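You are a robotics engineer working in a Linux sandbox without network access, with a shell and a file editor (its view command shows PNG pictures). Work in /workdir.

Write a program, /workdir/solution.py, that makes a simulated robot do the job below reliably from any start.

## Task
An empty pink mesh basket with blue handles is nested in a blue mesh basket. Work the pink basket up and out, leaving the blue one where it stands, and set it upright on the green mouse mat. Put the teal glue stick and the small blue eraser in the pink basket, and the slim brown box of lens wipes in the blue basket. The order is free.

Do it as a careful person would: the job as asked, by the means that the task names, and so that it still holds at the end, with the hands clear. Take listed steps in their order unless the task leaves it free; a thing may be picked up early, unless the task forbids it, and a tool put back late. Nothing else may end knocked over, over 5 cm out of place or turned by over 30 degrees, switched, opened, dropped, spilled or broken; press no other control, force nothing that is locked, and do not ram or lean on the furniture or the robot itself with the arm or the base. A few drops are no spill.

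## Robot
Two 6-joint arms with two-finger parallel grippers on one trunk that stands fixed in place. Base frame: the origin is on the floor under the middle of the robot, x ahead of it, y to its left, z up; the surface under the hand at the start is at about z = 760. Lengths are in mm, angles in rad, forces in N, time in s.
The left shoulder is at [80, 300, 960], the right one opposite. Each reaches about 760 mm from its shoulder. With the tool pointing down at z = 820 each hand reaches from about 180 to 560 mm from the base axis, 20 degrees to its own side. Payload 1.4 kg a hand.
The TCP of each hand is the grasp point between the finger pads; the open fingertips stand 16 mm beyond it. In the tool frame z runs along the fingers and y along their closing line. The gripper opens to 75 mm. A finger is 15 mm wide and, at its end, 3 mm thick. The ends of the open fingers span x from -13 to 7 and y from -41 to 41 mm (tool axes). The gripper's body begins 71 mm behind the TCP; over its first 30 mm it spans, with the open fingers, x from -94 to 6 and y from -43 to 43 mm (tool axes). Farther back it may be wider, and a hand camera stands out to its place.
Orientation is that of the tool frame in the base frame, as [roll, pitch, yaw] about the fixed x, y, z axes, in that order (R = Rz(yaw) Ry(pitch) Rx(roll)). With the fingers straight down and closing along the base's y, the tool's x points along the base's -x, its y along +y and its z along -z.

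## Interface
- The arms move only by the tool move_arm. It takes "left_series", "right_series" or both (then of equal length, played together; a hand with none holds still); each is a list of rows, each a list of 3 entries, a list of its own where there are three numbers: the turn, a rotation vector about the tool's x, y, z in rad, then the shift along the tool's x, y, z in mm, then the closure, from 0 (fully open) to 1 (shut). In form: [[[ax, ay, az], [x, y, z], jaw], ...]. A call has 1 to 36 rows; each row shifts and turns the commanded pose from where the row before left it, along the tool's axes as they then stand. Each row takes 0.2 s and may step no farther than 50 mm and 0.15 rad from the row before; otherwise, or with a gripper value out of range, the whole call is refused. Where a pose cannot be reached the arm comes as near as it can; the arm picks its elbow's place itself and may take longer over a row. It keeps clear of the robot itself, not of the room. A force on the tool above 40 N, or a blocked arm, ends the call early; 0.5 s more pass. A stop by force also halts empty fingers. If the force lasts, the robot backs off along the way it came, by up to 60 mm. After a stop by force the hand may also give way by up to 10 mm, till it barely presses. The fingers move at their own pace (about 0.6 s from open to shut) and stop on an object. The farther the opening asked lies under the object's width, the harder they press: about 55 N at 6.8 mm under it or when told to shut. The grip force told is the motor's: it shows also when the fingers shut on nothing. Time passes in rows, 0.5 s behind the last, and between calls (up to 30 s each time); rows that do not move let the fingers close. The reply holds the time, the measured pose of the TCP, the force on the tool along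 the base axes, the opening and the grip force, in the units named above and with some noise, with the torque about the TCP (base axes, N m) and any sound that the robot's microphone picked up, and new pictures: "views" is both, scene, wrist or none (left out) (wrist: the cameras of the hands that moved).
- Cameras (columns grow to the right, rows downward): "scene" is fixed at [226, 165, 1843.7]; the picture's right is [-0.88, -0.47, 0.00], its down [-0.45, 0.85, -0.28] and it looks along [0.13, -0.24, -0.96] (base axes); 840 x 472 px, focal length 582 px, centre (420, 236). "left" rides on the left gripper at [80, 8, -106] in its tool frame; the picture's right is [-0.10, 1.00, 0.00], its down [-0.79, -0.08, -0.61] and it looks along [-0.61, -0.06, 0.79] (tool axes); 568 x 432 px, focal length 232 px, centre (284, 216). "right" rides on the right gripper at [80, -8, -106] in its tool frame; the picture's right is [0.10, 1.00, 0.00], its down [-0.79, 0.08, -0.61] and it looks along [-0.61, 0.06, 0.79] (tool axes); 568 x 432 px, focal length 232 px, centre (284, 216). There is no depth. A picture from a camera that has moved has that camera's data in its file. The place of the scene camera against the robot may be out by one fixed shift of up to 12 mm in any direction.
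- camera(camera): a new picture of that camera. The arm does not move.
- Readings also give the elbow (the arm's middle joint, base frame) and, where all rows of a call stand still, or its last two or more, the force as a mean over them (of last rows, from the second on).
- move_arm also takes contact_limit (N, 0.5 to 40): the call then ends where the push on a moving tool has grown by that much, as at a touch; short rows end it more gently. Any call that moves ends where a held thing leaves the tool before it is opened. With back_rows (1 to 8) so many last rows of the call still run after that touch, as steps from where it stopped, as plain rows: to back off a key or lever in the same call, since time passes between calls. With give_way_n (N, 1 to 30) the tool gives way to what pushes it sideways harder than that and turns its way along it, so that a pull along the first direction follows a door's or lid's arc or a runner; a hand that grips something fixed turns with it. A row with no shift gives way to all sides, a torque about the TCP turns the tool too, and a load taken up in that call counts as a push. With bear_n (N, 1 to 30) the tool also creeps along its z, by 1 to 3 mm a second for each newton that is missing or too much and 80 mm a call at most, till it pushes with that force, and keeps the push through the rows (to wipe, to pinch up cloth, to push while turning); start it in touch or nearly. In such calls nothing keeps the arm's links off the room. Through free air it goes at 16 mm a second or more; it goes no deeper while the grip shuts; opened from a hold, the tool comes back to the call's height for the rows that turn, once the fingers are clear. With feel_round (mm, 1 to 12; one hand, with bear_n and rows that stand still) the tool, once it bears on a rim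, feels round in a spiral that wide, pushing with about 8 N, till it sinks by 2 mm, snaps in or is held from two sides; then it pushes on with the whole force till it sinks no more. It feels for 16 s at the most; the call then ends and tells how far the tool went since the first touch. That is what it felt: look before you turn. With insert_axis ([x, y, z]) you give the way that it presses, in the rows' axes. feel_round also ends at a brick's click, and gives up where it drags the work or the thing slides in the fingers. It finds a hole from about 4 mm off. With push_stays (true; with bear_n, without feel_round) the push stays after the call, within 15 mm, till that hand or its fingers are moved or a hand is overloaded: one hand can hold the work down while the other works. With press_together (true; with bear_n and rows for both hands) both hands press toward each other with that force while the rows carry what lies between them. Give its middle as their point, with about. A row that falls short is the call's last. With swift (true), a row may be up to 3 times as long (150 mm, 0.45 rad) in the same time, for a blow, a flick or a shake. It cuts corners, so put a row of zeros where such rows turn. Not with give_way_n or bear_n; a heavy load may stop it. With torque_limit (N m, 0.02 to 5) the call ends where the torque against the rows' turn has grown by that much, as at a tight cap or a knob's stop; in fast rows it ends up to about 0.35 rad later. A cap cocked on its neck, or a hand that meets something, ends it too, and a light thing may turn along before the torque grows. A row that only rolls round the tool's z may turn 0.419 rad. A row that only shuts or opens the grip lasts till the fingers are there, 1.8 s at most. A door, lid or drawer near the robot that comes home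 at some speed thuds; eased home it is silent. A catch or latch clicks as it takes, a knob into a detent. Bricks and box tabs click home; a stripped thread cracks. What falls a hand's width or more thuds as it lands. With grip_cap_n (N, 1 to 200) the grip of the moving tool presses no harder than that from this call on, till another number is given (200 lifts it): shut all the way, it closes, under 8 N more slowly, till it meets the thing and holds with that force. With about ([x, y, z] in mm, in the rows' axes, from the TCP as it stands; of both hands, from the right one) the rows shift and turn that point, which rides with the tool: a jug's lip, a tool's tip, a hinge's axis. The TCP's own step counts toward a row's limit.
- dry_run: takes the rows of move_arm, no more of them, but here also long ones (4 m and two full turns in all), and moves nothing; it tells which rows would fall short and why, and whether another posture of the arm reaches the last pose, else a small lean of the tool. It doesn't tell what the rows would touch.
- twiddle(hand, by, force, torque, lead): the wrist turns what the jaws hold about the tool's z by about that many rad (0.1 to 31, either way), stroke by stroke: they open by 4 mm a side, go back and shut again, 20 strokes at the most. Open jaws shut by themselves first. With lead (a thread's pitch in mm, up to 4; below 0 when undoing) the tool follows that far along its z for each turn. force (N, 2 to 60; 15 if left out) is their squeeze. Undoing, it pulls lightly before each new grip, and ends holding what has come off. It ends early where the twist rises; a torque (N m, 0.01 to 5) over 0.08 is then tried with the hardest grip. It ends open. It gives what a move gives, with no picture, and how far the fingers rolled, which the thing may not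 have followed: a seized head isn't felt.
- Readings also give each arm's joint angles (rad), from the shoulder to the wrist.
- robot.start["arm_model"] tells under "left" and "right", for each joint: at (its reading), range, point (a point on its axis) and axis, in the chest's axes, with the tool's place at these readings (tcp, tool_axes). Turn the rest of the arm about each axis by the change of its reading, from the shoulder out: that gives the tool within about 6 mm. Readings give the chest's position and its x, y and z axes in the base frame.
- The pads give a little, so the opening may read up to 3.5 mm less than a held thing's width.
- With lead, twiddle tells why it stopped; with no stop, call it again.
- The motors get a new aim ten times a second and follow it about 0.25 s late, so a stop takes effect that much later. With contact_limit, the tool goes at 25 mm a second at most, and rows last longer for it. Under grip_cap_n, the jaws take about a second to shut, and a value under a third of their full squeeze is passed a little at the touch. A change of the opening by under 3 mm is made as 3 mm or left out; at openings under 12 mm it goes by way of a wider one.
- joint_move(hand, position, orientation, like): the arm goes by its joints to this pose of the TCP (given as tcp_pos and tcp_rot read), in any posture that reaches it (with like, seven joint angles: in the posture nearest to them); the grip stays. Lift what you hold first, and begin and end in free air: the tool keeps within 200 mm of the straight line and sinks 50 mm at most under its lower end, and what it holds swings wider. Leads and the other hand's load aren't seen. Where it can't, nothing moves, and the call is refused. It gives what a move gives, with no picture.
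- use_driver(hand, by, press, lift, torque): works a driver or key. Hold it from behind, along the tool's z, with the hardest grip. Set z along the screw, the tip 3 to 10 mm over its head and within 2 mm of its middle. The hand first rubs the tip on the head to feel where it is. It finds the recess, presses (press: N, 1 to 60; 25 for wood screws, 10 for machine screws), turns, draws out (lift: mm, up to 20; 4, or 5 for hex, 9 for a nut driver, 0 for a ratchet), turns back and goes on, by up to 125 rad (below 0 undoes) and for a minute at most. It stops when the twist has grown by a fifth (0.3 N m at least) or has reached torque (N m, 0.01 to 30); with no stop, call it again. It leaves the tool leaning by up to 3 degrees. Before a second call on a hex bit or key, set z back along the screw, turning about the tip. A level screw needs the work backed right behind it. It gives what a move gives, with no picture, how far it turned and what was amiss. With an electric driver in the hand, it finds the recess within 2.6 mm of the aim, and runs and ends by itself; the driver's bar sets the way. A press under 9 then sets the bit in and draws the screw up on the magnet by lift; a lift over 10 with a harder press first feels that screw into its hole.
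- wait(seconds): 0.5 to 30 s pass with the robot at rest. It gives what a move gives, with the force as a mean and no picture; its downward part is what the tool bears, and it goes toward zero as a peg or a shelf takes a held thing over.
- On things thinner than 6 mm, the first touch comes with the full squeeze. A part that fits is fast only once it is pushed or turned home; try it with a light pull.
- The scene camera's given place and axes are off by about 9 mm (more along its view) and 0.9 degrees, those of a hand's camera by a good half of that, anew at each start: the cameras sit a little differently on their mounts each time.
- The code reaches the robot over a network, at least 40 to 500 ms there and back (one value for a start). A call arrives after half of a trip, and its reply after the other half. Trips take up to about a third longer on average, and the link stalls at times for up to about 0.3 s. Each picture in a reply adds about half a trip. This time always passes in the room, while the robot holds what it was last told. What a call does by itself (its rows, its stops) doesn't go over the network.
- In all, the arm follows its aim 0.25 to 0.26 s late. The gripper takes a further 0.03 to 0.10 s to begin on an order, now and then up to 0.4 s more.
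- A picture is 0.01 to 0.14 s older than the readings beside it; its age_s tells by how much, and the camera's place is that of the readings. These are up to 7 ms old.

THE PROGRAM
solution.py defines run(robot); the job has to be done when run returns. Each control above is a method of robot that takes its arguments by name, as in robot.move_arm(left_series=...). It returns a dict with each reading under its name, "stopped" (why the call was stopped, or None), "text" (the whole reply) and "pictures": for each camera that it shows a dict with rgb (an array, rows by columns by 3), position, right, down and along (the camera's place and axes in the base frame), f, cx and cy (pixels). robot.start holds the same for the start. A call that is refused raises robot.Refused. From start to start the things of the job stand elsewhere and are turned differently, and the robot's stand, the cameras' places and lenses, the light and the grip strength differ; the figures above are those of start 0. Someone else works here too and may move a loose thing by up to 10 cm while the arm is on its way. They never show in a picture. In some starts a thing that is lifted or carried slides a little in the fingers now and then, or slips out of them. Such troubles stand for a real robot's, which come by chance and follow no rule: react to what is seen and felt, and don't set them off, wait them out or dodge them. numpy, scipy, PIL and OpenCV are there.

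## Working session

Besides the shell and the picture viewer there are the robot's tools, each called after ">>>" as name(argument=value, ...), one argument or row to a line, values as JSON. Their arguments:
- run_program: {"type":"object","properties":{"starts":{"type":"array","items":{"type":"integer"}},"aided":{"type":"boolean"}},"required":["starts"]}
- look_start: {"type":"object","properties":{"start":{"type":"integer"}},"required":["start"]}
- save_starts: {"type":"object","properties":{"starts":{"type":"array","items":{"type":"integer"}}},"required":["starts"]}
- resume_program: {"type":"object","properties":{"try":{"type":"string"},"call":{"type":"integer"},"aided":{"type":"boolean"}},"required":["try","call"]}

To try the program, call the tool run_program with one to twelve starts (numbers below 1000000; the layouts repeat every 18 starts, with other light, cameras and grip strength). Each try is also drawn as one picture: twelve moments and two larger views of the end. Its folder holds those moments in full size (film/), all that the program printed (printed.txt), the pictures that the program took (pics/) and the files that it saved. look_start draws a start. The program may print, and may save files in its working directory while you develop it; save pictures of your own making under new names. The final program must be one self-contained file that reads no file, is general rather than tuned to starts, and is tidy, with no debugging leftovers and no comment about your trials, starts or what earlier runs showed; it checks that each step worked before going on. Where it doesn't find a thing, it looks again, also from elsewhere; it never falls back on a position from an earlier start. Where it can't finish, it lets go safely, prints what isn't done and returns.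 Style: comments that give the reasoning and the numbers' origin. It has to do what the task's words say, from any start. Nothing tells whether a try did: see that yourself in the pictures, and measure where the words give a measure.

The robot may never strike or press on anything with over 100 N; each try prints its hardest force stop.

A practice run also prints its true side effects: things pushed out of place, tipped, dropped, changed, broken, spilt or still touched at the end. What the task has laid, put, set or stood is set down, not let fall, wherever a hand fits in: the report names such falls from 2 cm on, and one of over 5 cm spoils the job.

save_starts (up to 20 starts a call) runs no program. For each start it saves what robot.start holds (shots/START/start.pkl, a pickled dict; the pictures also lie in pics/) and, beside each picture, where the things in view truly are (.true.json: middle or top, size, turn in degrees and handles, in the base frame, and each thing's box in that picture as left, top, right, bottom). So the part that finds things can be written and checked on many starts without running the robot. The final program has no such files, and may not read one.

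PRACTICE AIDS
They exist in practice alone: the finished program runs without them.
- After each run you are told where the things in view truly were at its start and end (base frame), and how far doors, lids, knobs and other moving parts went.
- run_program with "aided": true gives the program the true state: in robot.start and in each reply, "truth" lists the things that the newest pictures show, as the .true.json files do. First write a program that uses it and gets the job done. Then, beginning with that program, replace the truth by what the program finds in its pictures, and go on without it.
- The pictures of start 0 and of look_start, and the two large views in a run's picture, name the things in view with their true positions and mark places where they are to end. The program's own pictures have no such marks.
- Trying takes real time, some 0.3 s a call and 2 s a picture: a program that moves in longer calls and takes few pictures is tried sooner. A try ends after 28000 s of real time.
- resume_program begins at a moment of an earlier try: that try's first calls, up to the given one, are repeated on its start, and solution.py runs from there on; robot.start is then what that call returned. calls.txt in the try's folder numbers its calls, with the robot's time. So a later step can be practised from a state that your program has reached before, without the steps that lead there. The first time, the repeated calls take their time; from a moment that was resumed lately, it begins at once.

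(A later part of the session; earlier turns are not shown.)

View /workdir/pics/b.png

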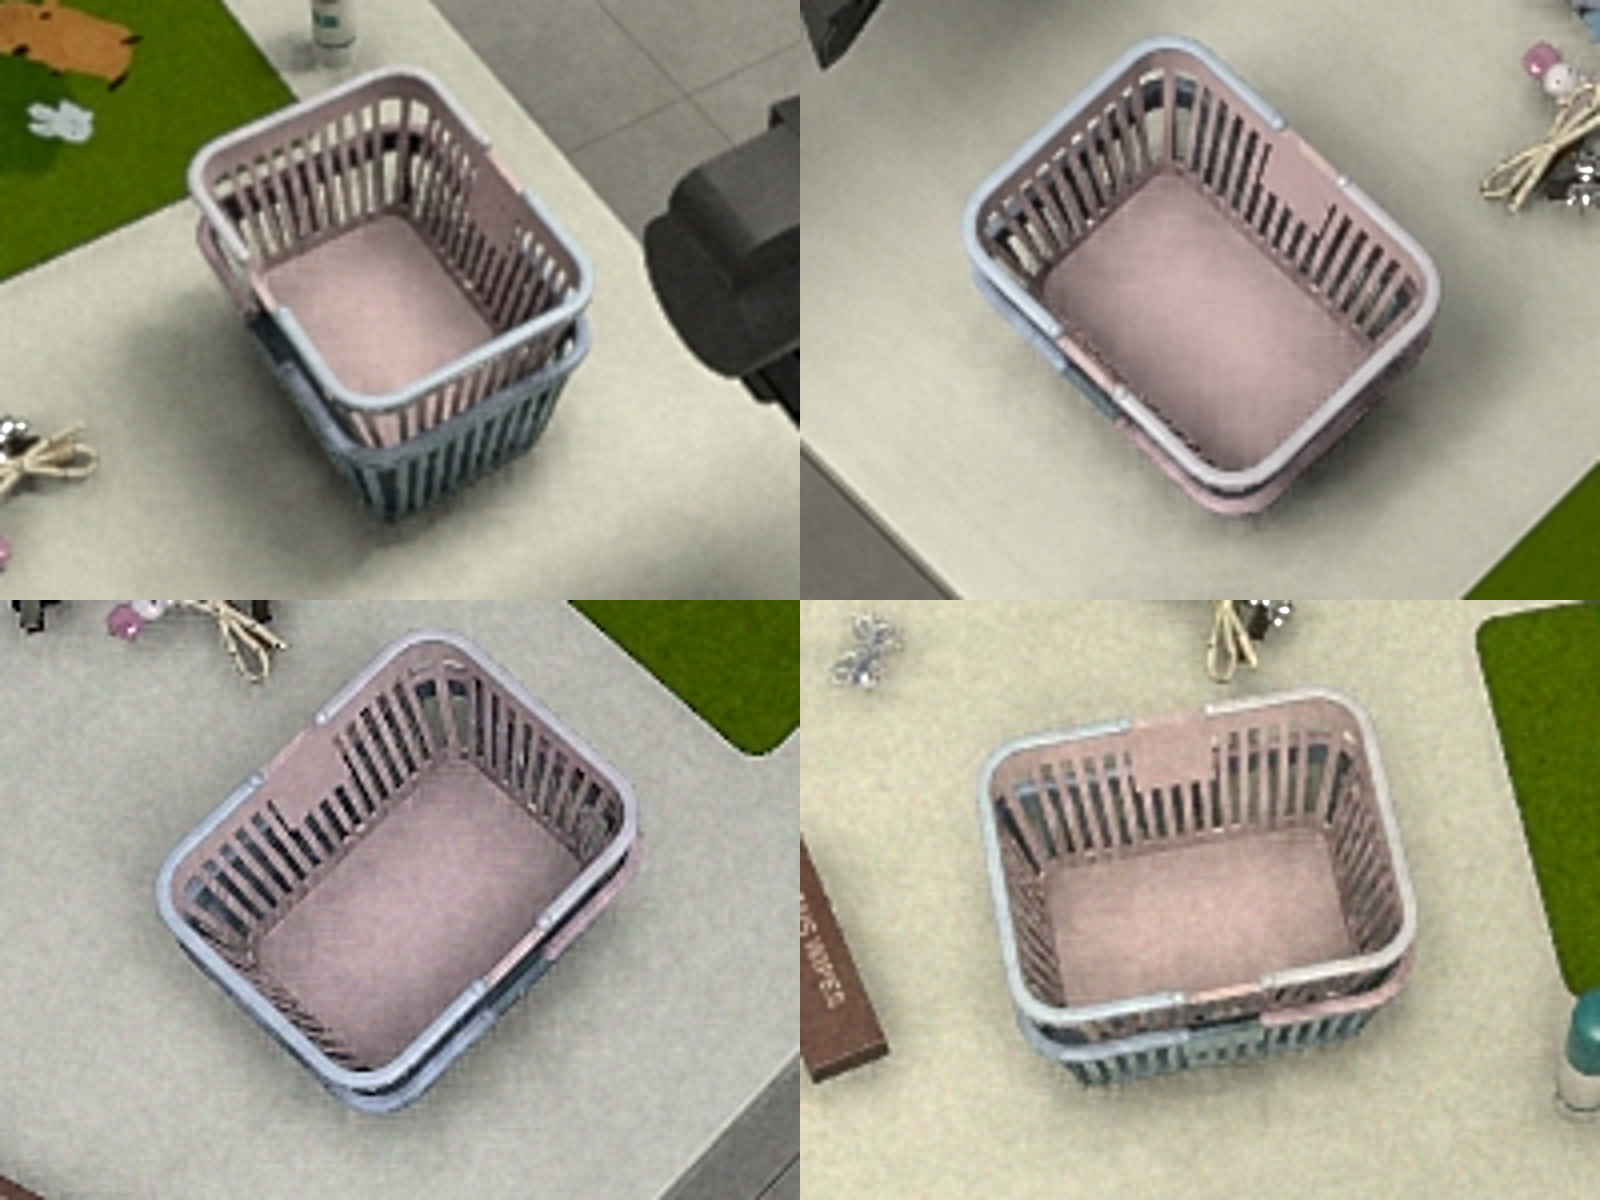

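View /workdir/pics/w.png

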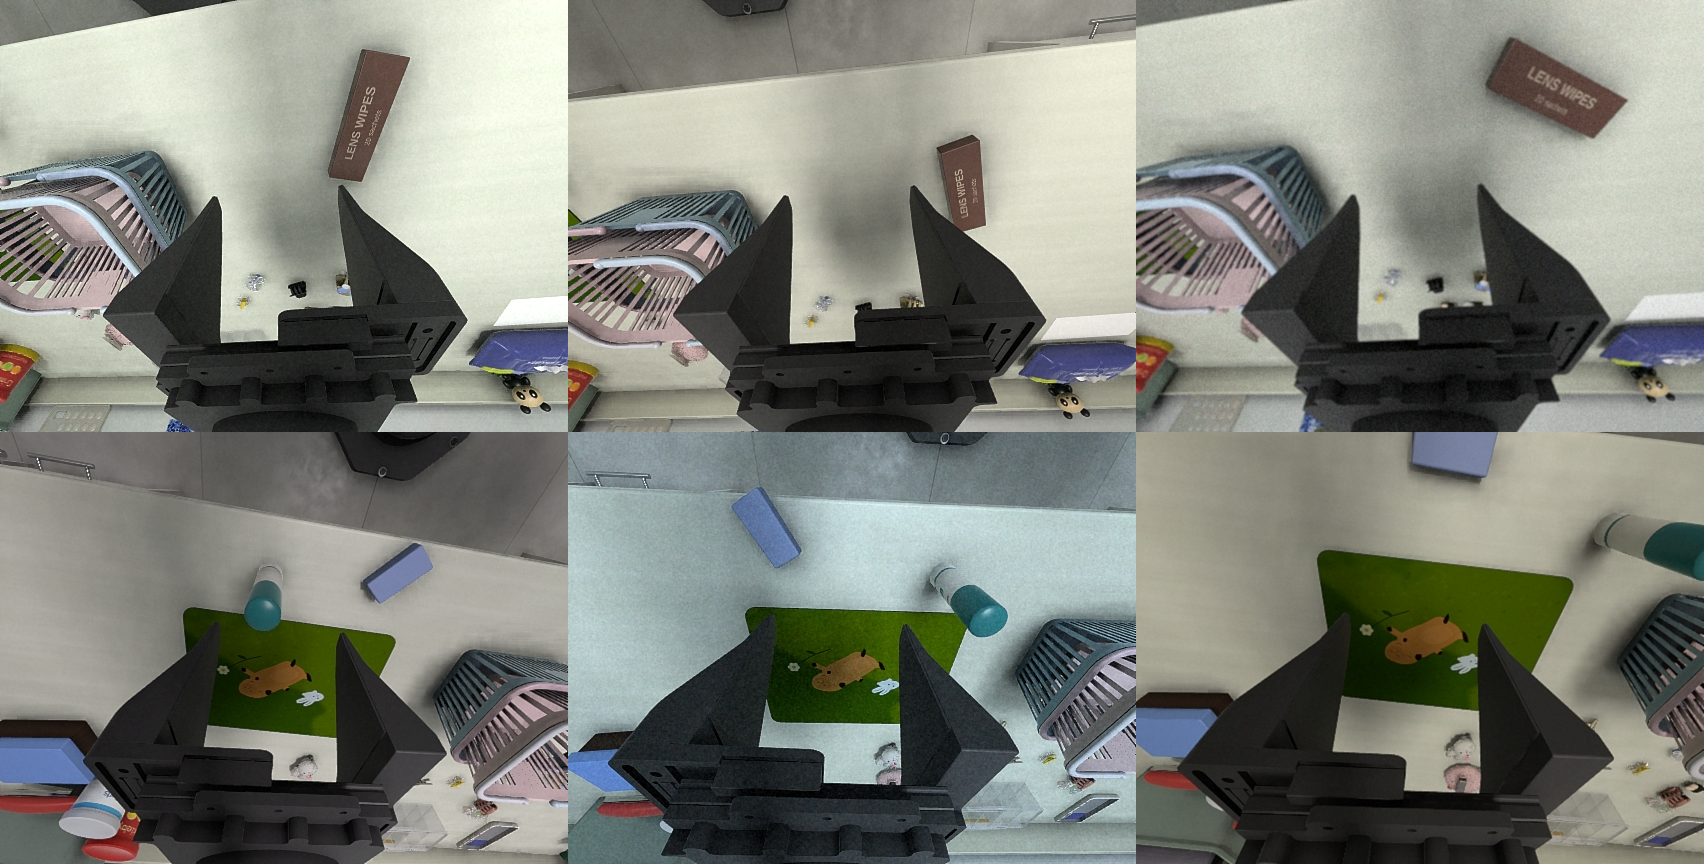

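```bash
mkdir -p /workdir/dev && cd /workdir && cat > dev/lib0.py <<'E'
import numpy as np, pickle, cv2
from scipy.spatial.transform import Rotation as Rot
np.set_printoptions(precision=2,suppress=True,linewidth=160)
def rv(v): return Rot.from_rotvec(v).as_matrix()
def vr(R): return Rot.from_matrix(R).as_rotvec()
DOWN=np.diag([-1.,1.,-1.])
def tool(yaw=0,pitch=0,roll=0):
    """deg; yaw: heading of -x tool; pitch>0: fingers lean along heading; roll>0: fingers lean to the heading's left"""
    y,p,r=np.radians([yaw,pitch,roll])
    return rv([0,0,y])@rv([r,0,0])@rv([0,-p,0])@DOWN
class Kin:
    def __init__(s,start,side):
        m=start['arm_model'][side]; s.idx=[i for i,a in enumerate(m['axis']) if np.linalg.norm(a)>.5]
        A=np.array(start['chest axes']).T; c=np.array(start['chest position'])
        s.ax=[A@np.array(m['axis'][i])/np.linalg.norm(m['axis'][i]) for i in s.idx]
        s.pt=[A@np.array(m['point'][i])+c for i in s.idx]
        s.q0=np.array(m['at'])[s.idx]; s.rng=np.array(m['range'])[s.idx]
        s.p0=A@np.array(m['tcp'])+c; s.R0=Rot.from_matrix(A@np.array(m['tool_axes']).T).as_matrix()
    def fk(s,q):
        R=np.eye(3);t=np.zeros(3);ax=[];pt=[]
        for a,p,d in zip(s.ax,s.pt,q-s.q0):
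            ax.append(R@a);pt.append(R@p+t)
            Q=cv2.Rodrigues(a*d)[0]; t=t+R@(p-Q@p); R=R@Q
        P=R@s.p0+t; ax=np.array(ax);pt=np.array(pt)
        J=np.vstack([np.cross(ax,P-pt).T,ax.T])
        return P,R@s.R0,J,pt
    def ik(s,p,R,q=None):
        q=s.q0.copy() if q is None else q.copy()
        W=np.array([1,1,1,200,200,200.])
        for i in range(60):
            P,Q,J,_=s.fk(q); e=np.r_[p-P,cv2.Rodrigues(R@Q.T)[0].ravel()]*W
            if np.linalg.norm(e)<.2: break
            J=J*W[:,None]; d=np.linalg.solve(J.T@J+100*np.eye(6),J.T@e)
            q=np.clip(q+d*min(1,.3/np.abs(d).max()),s.rng[:,0],s.rng[:,1])
        return q,np.linalg.norm(e)
class Bot:
    def __init__(s,robot):
        s.r=robot; s.last=robot.start; s.log=[('start',robot.start)]; s.jaw={'left':0.,'right':0.}
    def pose(s,h): return np.array(s.last[h+'_tcp_pos']),Rot.from_euler('xyz',s.last[h+'_tcp_rot']).as_matrix()
    def rows(s,h,p,R,step=30,ang=.12,n=None):
        p0,R0=s.pose(h); p=np.array(p,float); w=vr(R0.T@R)
        n=n or max(1,int(np.ceil(max(np.linalg.norm(p-p0)/step,np.linalg.norm(w)/ang))))
        return [[list(w/n),list((R0@rv(w*i/n)).T@(p-p0)/n),s.jaw[h]] for i in range(n)]
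    def call(s,tag,name='move_arm',**k):
        s.last=getattr(s.r,name)(**k); s.log.append((tag,s.last)); return s.last
    def show(s,tag,h):
        L=s.last; print(tag,h,'t',L['t'],'p',L[h+'_tcp_pos'],'F',L[h+'_contact_force'],'M',L[h+'_moment'],'op',L[h+'_opening'],L[h+'_gripper_force'],'stop',L['stopped'])
    def go(s,h,p,R,tag='',step=30,n=None,**k):
        rows=s.rows(h,p,R,step,n=n)
        s.call(tag,**{h+'_series':rows},**k)
        P,Q=s.pose(h); s.show(tag,h); print('    err',P-p,np.degrees(vr(Q@R.T)))
    def grip(s,h,j,tag='grip',n=4,**k):
        s.jaw[h]=j; s.call(tag,**{h+'_series':[[[0,0,0],[0,0,0],j]]*n},**k); s.show(tag,h)
    def snap(s,c,tag=''):
        return s.call(tag or c,'camera',camera=c)
    def save(s): pickle.dump(s.log,open('log.pkl','wb'))
def truth(rep,name):
    for t in rep.get('truth',[]):
        if t['name']==name and 'centre' in t: return t
E
cat > dev/e1.py <<'E'
def run(robot):
    b=Bot(robot)
    try:
        print(robot.start.keys()); print(type(robot.start['truth']), robot.start['truth'][:2] if isinstance(robot.start['truth'],list) else robot.start['truth'].keys())
        # persistence of command
        for i in range(2):
            b.call('still',right_series=[[[0,0,0],[0,0,0],0]]*2); b.show('still','right')
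        print(b.last['text'])
        b.go('right',[400,-300,980],tool(0),'up')
        b.go('right',[400,-300,980],tool(0),'up2',views='wrist')
        b.go('left',[400,300,980],tool(0),'up',views='wrist')
        # look at each other
        b.go('right',[400,-90,1000],tool(0),'r')
        b.go('left',[400,120,1060],tool(-90,45),'l',views='both')
        print(b.last['text'])
        b.grip('right',1.0,views='wrist'); b.snap('left')
        b.go('right',[400,-90,1000],tool(90),'r'); b.snap('left')
        b.grip('right',0.0); b.snap('left')
        b.grip('left',0.5,views='wrist');b.grip('left',1,views='wrist');b.grip('left',0)
        b.go('left',[400,300,980],tool(0),'up')
        for p,R in [([430,-60,960],tool(30)),([440,-40,930],tool(30,10)),([490,-80,920],tool(0,20,15)),([430,0,920],tool(90,20,-15)),([430,-200,920],tool(0,0)),([380,-200,900],tool(40,0)),([380,-200,900],tool(-40,0)),([380,-200,900],tool(-90,0)),([380,-200,900],tool(90,0)),([480,-280,860],tool(0,0))]:
            b.go('right',p,R,'r',views='wrist')
    finally: b.save()
E
cat dev/lib0.py dev/e1.py > solution.py
cat > dev/t1.py <<'E'
import sys; sys.path.insert(0,'dev')
from lib0 import *
st=pickle.load(open('shots/0/start.pkl','rb'))
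K={h:Kin(st,h) for h in('left','right')}
for h,p,R in [('right',[400,-90,1000],tool(0)),('left',[400,120,1060],tool(-90,45)),('right',[400,-90,1000],tool(90))]+[('right',)+x for x in [([430,-60,960],tool(30)),([440,-40,930],tool(30,10)),([490,-80,920],tool(0,20,15)),([430,0,920],tool(90,20,-15)),([430,-200,920],tool(0,0)),([380,-200,900],tool(40,0)),([380,-200,900],tool(-40,0)),([380,-200,900],tool(-90,0)),([380,-200,900],tool(90,0)),([480,-280,860],tool(0,0)),([400,-300,980],tool(0))]]:
    q,e=K[h].ik(np.array(p,float),R); print(h,p,q,round(e,1))
E
python3 dev/t1.py
```

```text
right [400, -90, 1000] [0.5  0.77 0.66 1.54 1.57 0.5 ] 55.2
left [400, 120, 1060] [ 0.27  0.27  1.28  1.33  0.82 -1.2 ] 0.0
right [400, -90, 1000] [ 0.64  0.67  0.85  1.54  1.57 -0.93] 28.3
right [430, -60, 960] [0.57 1.11 0.18 1.54 1.57 0.05] 44.8
right [440, -40, 930] [0.6  0.81 0.87 1.29 1.58 0.07] 0.0
right [490, -80, 920] [0.4  0.6  1.31 0.81 1.48 0.47] 0.0
right [430, 0, 920] [ 0.72  0.52  1.43  0.77  1.47 -0.88] 0.0
right [430, -200, 920] [0.24 0.62 1.24 1.27 1.57 0.24] 0.0
right [380, -200, 900] [ 0.35  0.43  1.61  1.09  1.57 -0.35] 0.0
right [380, -200, 900] [0.2  0.38 1.7  1.07 1.57 0.9 ] 0.0
right [380, -200, 900] [0.17 0.25 1.87 1.03 1.57 1.74] 0.0
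right [380, -200, 900] [ 0.42  0.34  1.75  1.06  1.57 -1.15] 0.0
right [480, -280, 860] [0.04 0.83 1.13 1.18 1.57 0.04] 0.1
right [400, -300, 980] [0.   0.44 1.28 1.42 1.57 0.  ] 0.0
```

```bash
cd /workdir && sed -i 's/\[400,-90,1000\]/[380,-100,960]/g; s/\[400,120,1060\],tool(-90,45)/[390,90,1000],tool(-90,45)/; s/(\[430,-60,960\],tool(30))/([430,-60,960],tool(30,12))/' dev/e1.py && cat dev/lib0.py dev/e1.py > solution.py
```

```text
(no output)
```

>>> run_program(
  starts=[0],
  aided=true,
)

```text
start 0: the program crashed; ended at 14 s after 9 calls; force stops 0; side effects: none; picture: runs/002_start0/film.png
truly, at the start (base frame, mm): pink basket middle [490.0, 0.0, 839.0], turned -90.0 degrees; green mouse mat top [509.0, -287.0, 762.0], turned -88.0 degrees; glue stick middle [392.0, -314.0, 808.0], turned 148.0 degrees; pink basket top [490.0, 0.0, 803.0], turned -90.0 degrees; blue eraser middle [371.0, -192.0, 768.0], turned 50.0 degrees; lens wipes box middle [505.0, 225.0, 768.0], turned -71.0 degrees; blue basket top [490.0, 0.0, 763.0], turned -90.0 degrees; green mouse mat middle [540.0, -280.0, 761.0], turned -90.0 degrees; pink basket right handle middle [490.0, -61.0, 881.0], turned to -0.0 degrees (shut 0.0, open 100.0); pink basket left handle middle [490.0, 61.0, 881.0], turned to -0.0 degrees (shut 0.0, open 100.0); blue basket right handle middle [490.0, -61.0, 842.0], turned to -0.0 degrees (shut 0.0, open 100.0); blue basket left handle middle [490.0, 61.0, 842.0], turned to -0.0 degrees (shut 0.0, open 100.0); blue butterfly claw hair clip jaw middle [685.0, 272.0, 781.0], turned to -0.0 degrees (shut 0.0, open 52.0); blue butterfly claw hair clip middle [685.0, 272.0, 767.0], turned -115.0 degrees; blue basket middle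 [490.0, 0.0, 799.0], turned -90.0 degrees; black claw hair clip jaw middle [698.0, 194.0, 774.0], turned to -0.0 degrees (shut 0.0, open 52.0)
truly, at the end (base frame, mm): pink basket middle [490.0, 0.0, 839.0], turned -90.0 degrees; green mouse mat top [509.0, -287.0, 762.0], turned -88.0 degrees; glue stick middle [392.0, -314.0, 808.0], turned 148.0 degrees; pink basket top [490.0, 0.0, 803.0], turned -90.0 degrees; blue eraser middle [371.0, -192.0, 768.0], turned 50.0 degrees; lens wipes box middle [505.0, 225.0, 768.0], turned -71.0 degrees; blue basket top [490.0, 0.0, 763.0], turned -90.0 degrees; pink basket right handle middle [490.0, -61.0, 881.0], turned to -0.0 degrees (shut 0.0, open 100.0); pink basket left handle middle [490.0, 61.0, 881.0], turned to -0.0 degrees (shut 0.0, open 100.0); blue basket right handle middle [490.0, -61.0, 842.0], turned to -0.0 degrees (shut 0.0, open 100.0); blue basket left handle middle [490.0, 61.0, 842.0], turned to -0.0 degrees (shut 0.0, open 100.0); blue basket middle [490.0, 0.0, 799.0], turned -90.0 degrees; green mouse mat middle [540.0, -280.0, 761.0], turned -90.0 degrees; cream spotted bow hair clip middle [663.0, -42.0, 772.0], turned -2.0 degrees; silver bow hair clip middle [671.0, -67.0, 767.0], turned -33.0 degrees; blue bow hair clip middle [674.0, 124.0, 767.0], turned -32.0 degrees
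truly, parts that move: pink basket right handle turns from 0 (shut) to 100 (open) degrees: -0 at the start, -0 to -0 on the way, -0 at the end; pink basket left handle turns from 0 (shut) to 100 (open) degrees: -0 at the start, -0 to -0 on the way, -0 at the end; blue basket right handle turns from 0 (shut) to 100 (open) degrees: -0 at the start, -0 to -0 on the way, -0 at the end; blue basket left handle turns from 0 (shut) to 100 (open) degrees: -0 at the start, -0 to -0 on the way, -0 at the end; blue butterfly claw hair clip jaw turns from 0 (shut) to 52 (open) degrees: -0 at the start, -0 to -0 on the way, -0 at the end; black claw hair clip jaw turns from 0 (shut) to 52 (open) degrees: -0 at the start, -0 to -0 on the way, -0 at the end
: [-0.0, 0.0, 960.1]
chest axes: [[1.0, 0.0, 0.0], [0.0, 1.0, 0.0], [0.0, 0.0, 1.0]]
up right t 3.5 p [397.9, -300.0, 978.2] F [-5.6, 0.0, -2.3] M [0.04, -0.05, 0.0] op 75.0 0.0 stop None
    err [-2.1  0.  -1.8] [ 0.15 -0.   -0.09]
up2 right t 4.4 p [399.6, -300.1, 982.5] F [-4.8, 0.0, -1.8] M [0.0, -0.02, -0.01] op 75.0 0.1 stop None
    err [-0.4 -0.1  2.5] [ 0.21 -0.52 -0.09]
up left t 5.9 p [399.2, 300.6, 975.4] F [0.0, 0.0, -2.1] M [-0.01, -0.07, -0.02] op 75.0 0.0 stop None
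    err [-0.8  0.6 -4.6] [-0.09  0.92  0.02]
r right t 8.0 p [379.9, -99.5, 961.4] F [-8.1, -5.3, -3.3] M [0.07, 0.02, 0.05] op 75.0 0.1 stop None
    err [-0.1  0.5  1.4] [ 0.21 -0.11  0.03]
l left t 11.6 p [389.9, 93.9, 1003.3] F [-5.9, 0.8, -3.3] M [0.05, 0.0, 0.08] op 75.0 0.1 stop None
    err [-0.1  3.9  3.3] [ 0.31 -0.8   0.46]
t: 11.6
left_tcp_pos: [389.9, 93.9, 1003.3]
left_tcp_rot: [3.122, 0.78, 1.565]
left_contact_force: [-5.9, 0.8, -3.3]
left_moment: [0.05, 0.0, 0.08]
left_opening: 75.0
left_gripper_force: 0.1
left_joint angles: [0.353, 0.195, 0.0, 1.604, 0.995, 0.857, -1.084]
left_elbow: [126.9, 275.0, 1218.9]
right_tcp_pos: [380.1, -99.6, 961.5]
right_tcp_rot: [3.138, 0.004, -3.141]
right_contact_force: [-4.8, -2.7, -1.5]
right_moment: [0.1, -0.02, 0.03]
right_opening: 75.0
right_gripper_force: 0.0
right_joint angles: [0.503, 0.574, 0.0, 1.157, 1.407, 1.569, 0.503]
right_elbow: [203.0, -221.0, 1182.0]
left joints allow a turn about the tool's z of: [0.873, -3.316]
chest position: [-0.0, 0.0, 960.1]
chest axes: [[1.0, 0.0, 0.0], [0.0, 1.0, 0.0], [0.0, 0.0, 1.0]]
grip right t 13.6 p [380.4, -100.0, 960.6] F [-1.2, -0.9, -0.7] M [0.01, -0.03, 0.01] op 0.0 38.2 stop None
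Traceback (most recent call last):
  File "solution.py", line 76, in run
    b.go('right',[380,-100,960],tool(90),'r'); b.snap('left')
    ~~~~^^^^^^^^^^^^^^^^^^^^^^^^^^^^^^^^^^^^^
  File "solution.py", line 49, in go
    rows=s.rows(h,p,R,step,n=n)
  File "solution.py", line 41, in rows
    p0,R0=s.pose(h); p=np.array(p,float); w=vr(R0.T@R)
          ~~~~~~^^^
  File "solution.py", line 39, in pose
    def pose(s,h): return np.array(s.last[h+'_tcp_pos']),Rot.from_euler('xyz',s.last[h+'_tcp_rot']).as_matrix()
                                   ~~~~~~^^^^^^^^^^^^^^
KeyError: 'right_tcp_pos'
```

```bash
cd /workdir && python3 - <<'E'
s=open('dev/lib0.py').read()
s=s.replace("s.last=getattr(s.r,name)(**k); s.log.append((tag,s.last)); return s.last","rep=getattr(s.r,name)(**k); s.last={**s.last,'pictures':{},**rep}; s.log.append((tag,s.last)); return s.last")
open('dev/lib0.py','w').write(s)
s=open('dev/e1.py').read()
s=s.replace("print(b.last['text'])","pass").replace("print(robot.start.keys()); ","#")
open('dev/e1.py','w').write(s)
E
cat dev/lib0.py dev/e1.py > solution.py; ls -R runs | head -40; cat runs/002_start0/calls.txt | cut -c1-200; ls
```

```text
runs:
002_start0

runs/002_start0:
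calls.txt
film
film.png
log.pkl
pics
printed.txt
solution.py

runs/002_start0/film:
00_0s.png
01_0s.png
02_6s.png
03_6s.png
04_6s.png
05_6s.png
06_12s.png
07_12s.png
08_12s.png
09_12s.png
10_14s.png
11_14s.png

runs/002_start0/pics:
000_left.json
000_left.png
000_right.json
000_right.png
000_scene.json
000_scene.png
004_right.json
004_right.png
005_left.json
005_left.png
008_left.json
008_left.png
008_scene.json
1 1.0 s move_arm
2 2.1 s move_arm
3 3.5 s move_arm
4 4.4 s move_arm
5 5.9 s move_arm
6 8.0 s move_arm
7 11.6 s move_arm
8 13.6 s move_arm
9 13.8 s camera
dev
pics
runs
shots
solution.py
start0
tab.py
```

>>> run_program(
  starts=[0],
  aided=true,
)

```text
start 0: the program ran to its end; ended at 54 s after 27 calls; force stops 0; side effects: none; picture: runs/003_start0/film.png
truly, at the start (base frame, mm): pink basket middle [490.0, 0.0, 839.0], turned -90.0 degrees; green mouse mat top [509.0, -287.0, 762.0], turned -88.0 degrees; glue stick middle [392.0, -314.0, 808.0], turned 148.0 degrees; pink basket top [490.0, 0.0, 803.0], turned -90.0 degrees; blue eraser middle [371.0, -192.0, 768.0], turned 50.0 degrees; lens wipes box middle [505.0, 225.0, 768.0], turned -71.0 degrees; blue basket top [490.0, 0.0, 763.0], turned -90.0 degrees; green mouse mat middle [540.0, -280.0, 761.0], turned -90.0 degrees; pink basket right handle middle [490.0, -61.0, 881.0], turned to -0.0 degrees (shut 0.0, open 100.0); pink basket left handle middle [490.0, 61.0, 881.0], turned to -0.0 degrees (shut 0.0, open 100.0); blue basket right handle middle [490.0, -61.0, 842.0], turned to -0.0 degrees (shut 0.0, open 100.0); blue basket left handle middle [490.0, 61.0, 842.0], turned to -0.0 degrees (shut 0.0, open 100.0); blue butterfly claw hair clip jaw middle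 [685.0, 272.0, 781.0], turned to -0.0 degrees (shut 0.0, open 52.0); blue butterfly claw hair clip middle [685.0, 272.0, 767.0], turned -115.0 degrees; blue basket middle [490.0, 0.0, 799.0], turned -90.0 degrees; black claw hair clip jaw middle [698.0, 194.0, 774.0], turned to -0.0 degrees (shut 0.0, open 52.0)
truly, at the end (base frame, mm): pink basket middle [490.0, 0.0, 839.0], turned -90.0 degrees; green mouse mat top [509.0, -287.0, 762.0], turned -88.0 degrees; glue stick middle [392.0, -314.0, 808.0], turned 148.0 degrees; pink basket top [490.0, 0.0, 803.0], turned -90.0 degrees; blue eraser middle [371.0, -192.0, 768.0], turned 50.0 degrees; lens wipes box middle [505.0, 225.0, 768.0], turned -71.0 degrees; blue basket top [490.0, 0.0, 763.0], turned -90.0 degrees; green mouse mat middle [540.0, -280.0, 761.0], turned -90.0 degrees; pink basket right handle middle [490.0, -61.0, 881.0], turned to -0.0 degrees (shut 0.0, open 100.0); blue basket right handle middle [490.0, -61.0, 842.0], turned to -0.0 degrees (shut 0.0, open 100.0); white plush rabbit middle [715.0, -212.0, 777.0]; white plush rabbit hair clip middle [716.0, -213.0, 765.0], turned -22.0 degrees; pink basket left handle middle [490.0, 61.0, 881.0], turned to -0.0 degrees (shut 0.0, open 100.0); blue basket middle [490.0, 0.0, 799.0], turned -90.0 degrees; blue basket left handle middle [490.0, 61.0, 842.0], turned to -0.0 degrees (shut 0.0, open 100.0); silver bow hair clip middle [671.0, -67.0, 767.0], turned -33.0 degrees
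truly, parts that move: pink basket right handle turns from 0 (shut) to 100 (open) degrees: -0 at the start, -0 to -0 on the way, -0 at the end; pink basket left handle turns from 0 (shut) to 100 (open) degrees: -0 at the start, -0 to -0 on the way, -0 at the end; blue basket right handle turns from 0 (shut) to 100 (open) degrees: -0 at the start, -0 to -0 on the way, -0 at the end; blue basket left handle turns from 0 (shut) to 100 (open) degrees: -0 at the start, -0 to -0 on the way, -0 at the end; blue butterfly claw hair clip jaw turns from 0 (shut) to 52 (open) degrees: -0 at the start, -0 to -0 on the way, -0 at the end; black claw hair clip jaw turns from 0 (shut) to 52 (open) degrees: -0 at the start, -0 to -0 on the way, -0 at the end; cream spotted bow hair clip jaw turns from 0 (shut) to 24 (open) degrees: -0 at the start, -0 to -0 on the way, -0 at the end; pink bear hair clip jaw turns from 0 (shut) to 24 (open) degrees: -0 at the start, -0 to -0 on the way, -0 at the end
ne
    err [-0.2  0.9  1.4] [ 0.49  0.29 -0.09]
l left t 11.6 p [389.0, 94.1, 1004.3] F [-3.6, 0.3, -1.0] M [0.1, 0.06, 0.09] op 75.0 0.1 stop None
    err [-1.   4.1  4.3] [ 0.37 -0.8   0.57]
grip right t 13.5 p [379.9, -99.0, 961.5] F [-3.8, -2.3, -1.8] M [0.07, -0.03, 0.01] op 0.0 38.2 stop None
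r right t 17.2 p [382.2, -100.9, 953.2] F [7.4, 5.9, 1.9] M [-0.02, 0.05, -0.07] op 0.0 38.1 stop None
    err [ 2.2 -0.9 -6.8] [-0.86  1.01 -0.42]
grip right t 19.4 p [381.5, -101.3, 953.0] F [0.8, 0.3, -0.1] M [0.03, -0.02, -0.02] op 75.0 0.0 stop None
grip left t 21.2 p [389.1, 93.1, 1003.7] F [-1.2, 0.4, -1.0] M [0.11, 0.03, 0.02] op 38.0 0.1 stop None
grip left t 22.9 p [389.1, 93.0, 1003.7] F [-2.5, 0.4, -0.1] M [0.06, 0.03, 0.07] op 0.0 42.2 stop None
grip left t 25.0 p [389.4, 91.7, 1003.8] F [-1.7, 0.9, -1.1] M [0.01, -0.01, 0.0] op 75.0 0.1 stop None
up left t 28.7 p [400.9, 295.8, 981.0] F [-3.7, -0.4, -1.6] M [-0.04, -0.01, -0.05] op 75.0 0.0 stop None
    err [ 0.9 -4.2  1. ] [-0.61 -0.28 -0.89]
r right t 31.2 p [428.7, -57.5, 965.7] F [4.9, 4.7, 2.6] M [-0.04, 0.06, 0.08] op 75.0 0.1 stop None
    err [-1.3  2.5  5.7] [ 0.59 -0.82  0.71]
r right t 32.3 p [441.4, -43.6, 933.0] F [-10.1, -6.8, -3.4] M [-0.01, -0.07, -0.03] op 75.0 0.0 stop None
    err [ 1.4 -3.6  3. ] [-0.02 -0.37 -0.27]
r right t 34.2 p [489.1, -77.9, 909.2] F [6.7, 3.0, 0.9] M [-0.05, 0.05, 0.04] op 75.0 0.1 stop None
    err [ -0.9   2.1 -10.8] [-1.17  1.01  0.16]
r right t 37.7 p [431.7, -1.6, 921.8] F [5.7, 4.8, 0.9] M [-0.02, 0.08, -0.02] op 75.0 0.0 stop None
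    err [ 1.7 -1.6  1.8] [ 0.25 -0.08 -0.84]
r right t 41.2 p [429.8, -198.4, 925.5] F [-6.7, -1.6, -1.7] M [-0.06, -0.04, 0.01] op 75.0 0.1 stop None
    err [-0.2  1.6  5.5] [ 0.39 -0.91  1.01]
r right t 43.1 p [381.0, -200.8, 894.5] F [5.0, 2.0, 1.1] M [-0.03, 0.04, -0.05] op 75.0 0.0 stop None
    err [ 1.  -0.8 -5.5] [-0.15  1.14 -1.12]
r right t 46.2 p [380.3, -199.0, 901.7] F [4.9, 1.4, 0.2] M [-0.03, 0.04, 0.04] op 75.0 0.1 stop None
    err [0.3 1.  1.7] [ 0.16 -0.13  1.29]
r right t 48.5 p [379.5, -199.7, 900.1] F [4.2, 0.6, 0.4] M [0.0, 0.05, 0.02] op 75.0 0.1 stop None
    err [-0.5  0.3  0.1] [-0.23  0.09 -0.16]
r right t 49.8 p [380.7, -202.1, 899.5] F [3.3, -0.5, -0.4] M [0.0, 0.02, 0.01] op 75.0 0.0 stop None
    err [ 0.7 -2.1 -0.5] [ -0.13   0.02 162.71]
r right t 53.8 p [479.2, -278.2, 865.6] F [-11.2, -0.7, -0.7] M [0.04, -0.03, 0.02] op 75.0 0.1 stop None
    err [-0.8  1.8  5.6] [ 0.43 -1.03 -0.02]
```

```bash
cd /workdir && cat > dev/mont.py <<'E'
import sys
from PIL import Image, ImageDraw
def mont(files,out,cols=3,gain=1.6,scale=1.0):
    ims=[Image.open(f).convert('RGB') for f in files]
    ims=[i.resize((int(i.width*scale),int(i.height*scale)),Image.LANCZOS) for i in ims]
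    w=max(i.width for i in ims);h=max(i.height for i in ims)
    M=Image.new('RGB',(w*cols,h*((len(ims)+cols-1)//cols)))
    for k,(i,f) in enumerate(zip(ims,files)):
        i=i.point(lambda v:min(255,int(v*gain))); ImageDraw.Draw(i).text((4,4),f.split('/')[-1],fill=(255,255,0)); M.paste(i,(w*(k%cols),h*(k//cols)))
    M.save(out)
if __name__=='__main__':
    mont(sys.argv[4:],'pics/v.png',int(sys.argv[1]),float(sys.argv[2]),float(sys.argv[3]))
E
ls runs/003_start0/pics/*.png | xargs -n1 basename | tr '\n' ' '; P=runs/003_start0/pics; python3 dev/mont.py 3 2.0 1 $P/008_left.png $P/009_right.png $P/012_left.png $P/014_left.png $P/015_left.png $P/016_left.png
```

```text
000_left.png 000_right.png 000_scene.png 004_right.png 005_left.png 008_left.png 008_scene.png 009_right.png 010_left.png 013_left.png 015_left.png 016_left.png 017_left.png 022_right.png 023_right.png 024_right.png 026_right.png 027_right.png 029_right.png 030_right.png 031_right.png 033_right.png 034_right.png Traceback (most recent call last):
  File "/workdir/dev/mont.py", line 12, in <module>
    mont(sys.argv[4:],'pics/v.png',int(sys.argv[1]),float(sys.argv[2]),float(sys.argv[3]))
    ~~~~^^^^^^^^^^^^^^^^^^^^^^^^^^^^^^^^^^^^^^^^^^^^^^^^^^^^^^^^^^^^^^^^^^^^^^^^^^^^^^^^^^
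  File "/workdir/dev/mont.py", line 4, in mont
    ims=[Image.open(f).convert('RGB') for f in files]
         ~~~~~~~~~~^^^
    fp = builtins.open(filename, "rb")
FileNotFoundError: [Errno 2] No such file or directory: 'runs/003_start0/pics/012_left.png'
```

```bash
cd /workdir && P=runs/003_start0/pics; python3 dev/mont.py 3 2.0 1 $P/008_left.png $P/010_left.png $P/013_left.png $P/015_left.png $P/016_left.png $P/017_left.png
```

```text
(no output)
```

View /workdir/pics/v.png

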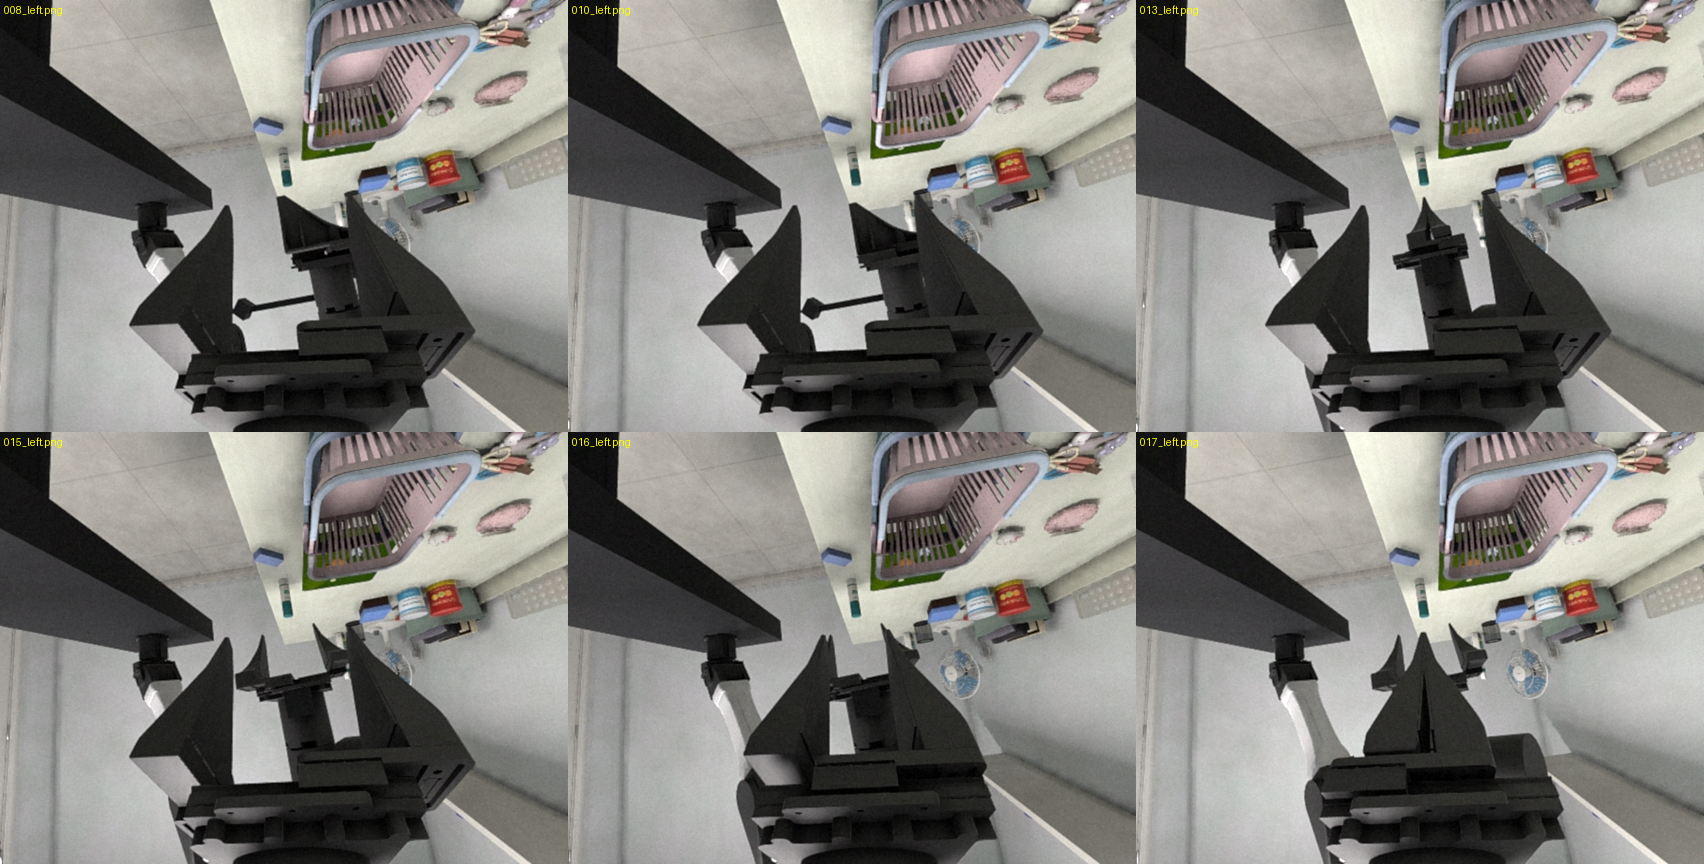

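```bash
cd /workdir && cat > dev/t2.py <<'E'
import sys; sys.path.insert(0,'dev')
from lib0 import *
log=pickle.load(open('runs/003_start0/log.pkl','rb'))
def proj(c,P):
    d=np.asarray(P,float)-c['position']; z=d@c['along']
    return np.stack([c['cx']+c['f']*(d@c['right'])/z,c['cy']+c['f']*(d@c['down'])/z],-1)
outs=[]
L=[(t,r) for t,r in log if 'left' in r['pictures']]
for k,plane,off in [(2,'xz',38),(4,'yz',0),(5,'yz',0)]:
    t,r=L[k]; c=r['pictures']['left']
    p=np.array(r['right_tcp_pos']);R=Rot.from_euler('xyz',r['right_tcp_rot']).as_matrix()
    u,v=np.meshgrid(np.arange(-130,130,.4),np.arange(-200,50,.4))
    P=np.stack([u,0*u+off,v],-1) if plane=='xz' else np.stack([0*u+off,u,v],-1)
    uv=proj(c,P@R.T+p).astype(np.float32)
    im=cv2.remap(c['rgb'],uv[...,0],uv[...,1],cv2.INTER_CUBIC); im=(255*(im/255.)**.5).astype(np.uint8)
    for g in range(-120,130,20):
        x=int((g+130)/.4); cv2.line(im,(x,0),(x,im.shape[0]),(255,255,0) if g==0 else (90,160,90),1); cv2.putText(im,str(g),(x,12),0,.4,(255,0,0))
    for g in range(-200,50,20):
        y=int((g+200)/.4); cv2.line(im,(0,y),(im.shape[1],y),(255,255,0) if g==0 else (90,160,90),1); cv2.putText(im,str(g),(0,y),0,.4,(255,0,0))
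    outs.append(im)
cv2.imwrite('pics/v.png',np.hstack(outs)[...,::-1])
E
python3 dev/t2.py
```

```text
(no output)
```

View /workdir/pics/v.png

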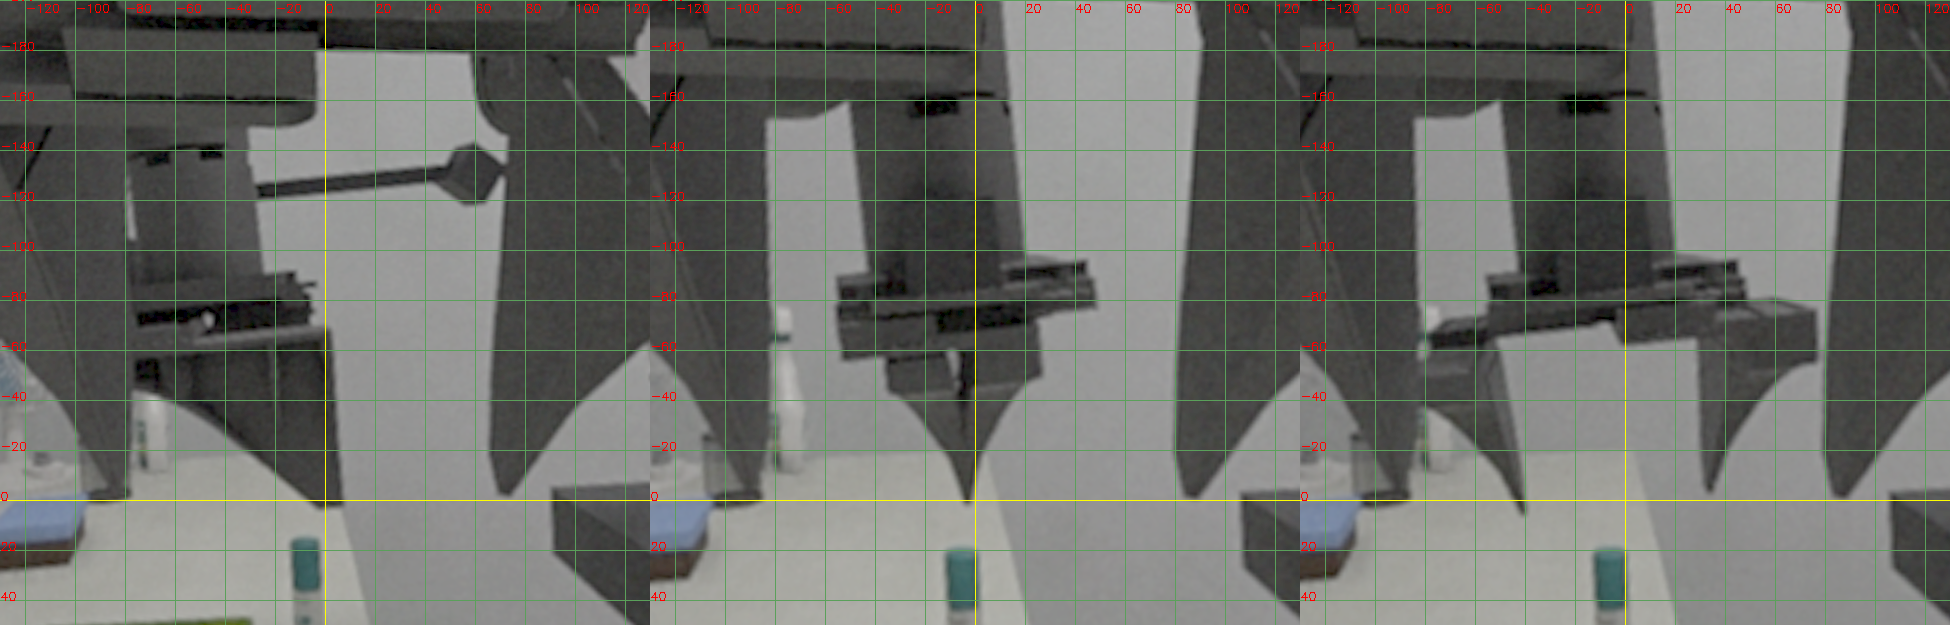

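```bash
cd /workdir && python3 - <<'E'
import cv2,numpy as np
P='runs/003_start0/pics/'
o=[]
for f in ['015_left','016_left']:
    im=cv2.imread(P+f+'.png')[180:420,110:490]
    im=cv2.resize(im,None,fx=3,fy=3,interpolation=cv2.INTER_CUBIC); im=np.clip(255*(im/110.)**.7,0,255).astype(np.uint8)
    for g in range(120,490,20):
        x=int((g-110+.5)*3); cv2.line(im,(x,0),(x,8),(0,0,255)); cv2.putText(im,str(g),(x-12,20),0,.4,(0,0,255))
    for g in range(200,420,20):
        y=int((g-180+.5)*3); cv2.line(im,(0,y),(8,y),(0,0,255)); cv2.putText(im,str(g),(10,y+4),0,.4,(0,0,255))
    o.append(im)
cv2.imwrite('pics/v2.png',np.vstack(o))
E
P=runs/003_start0/pics; python3 dev/mont.py 3 1.7 1 $P/022_right.png $P/023_right.png $P/024_right.png $P/026_right.png $P/027_right.png $P/029_right.png
```

```text
(no output)
```

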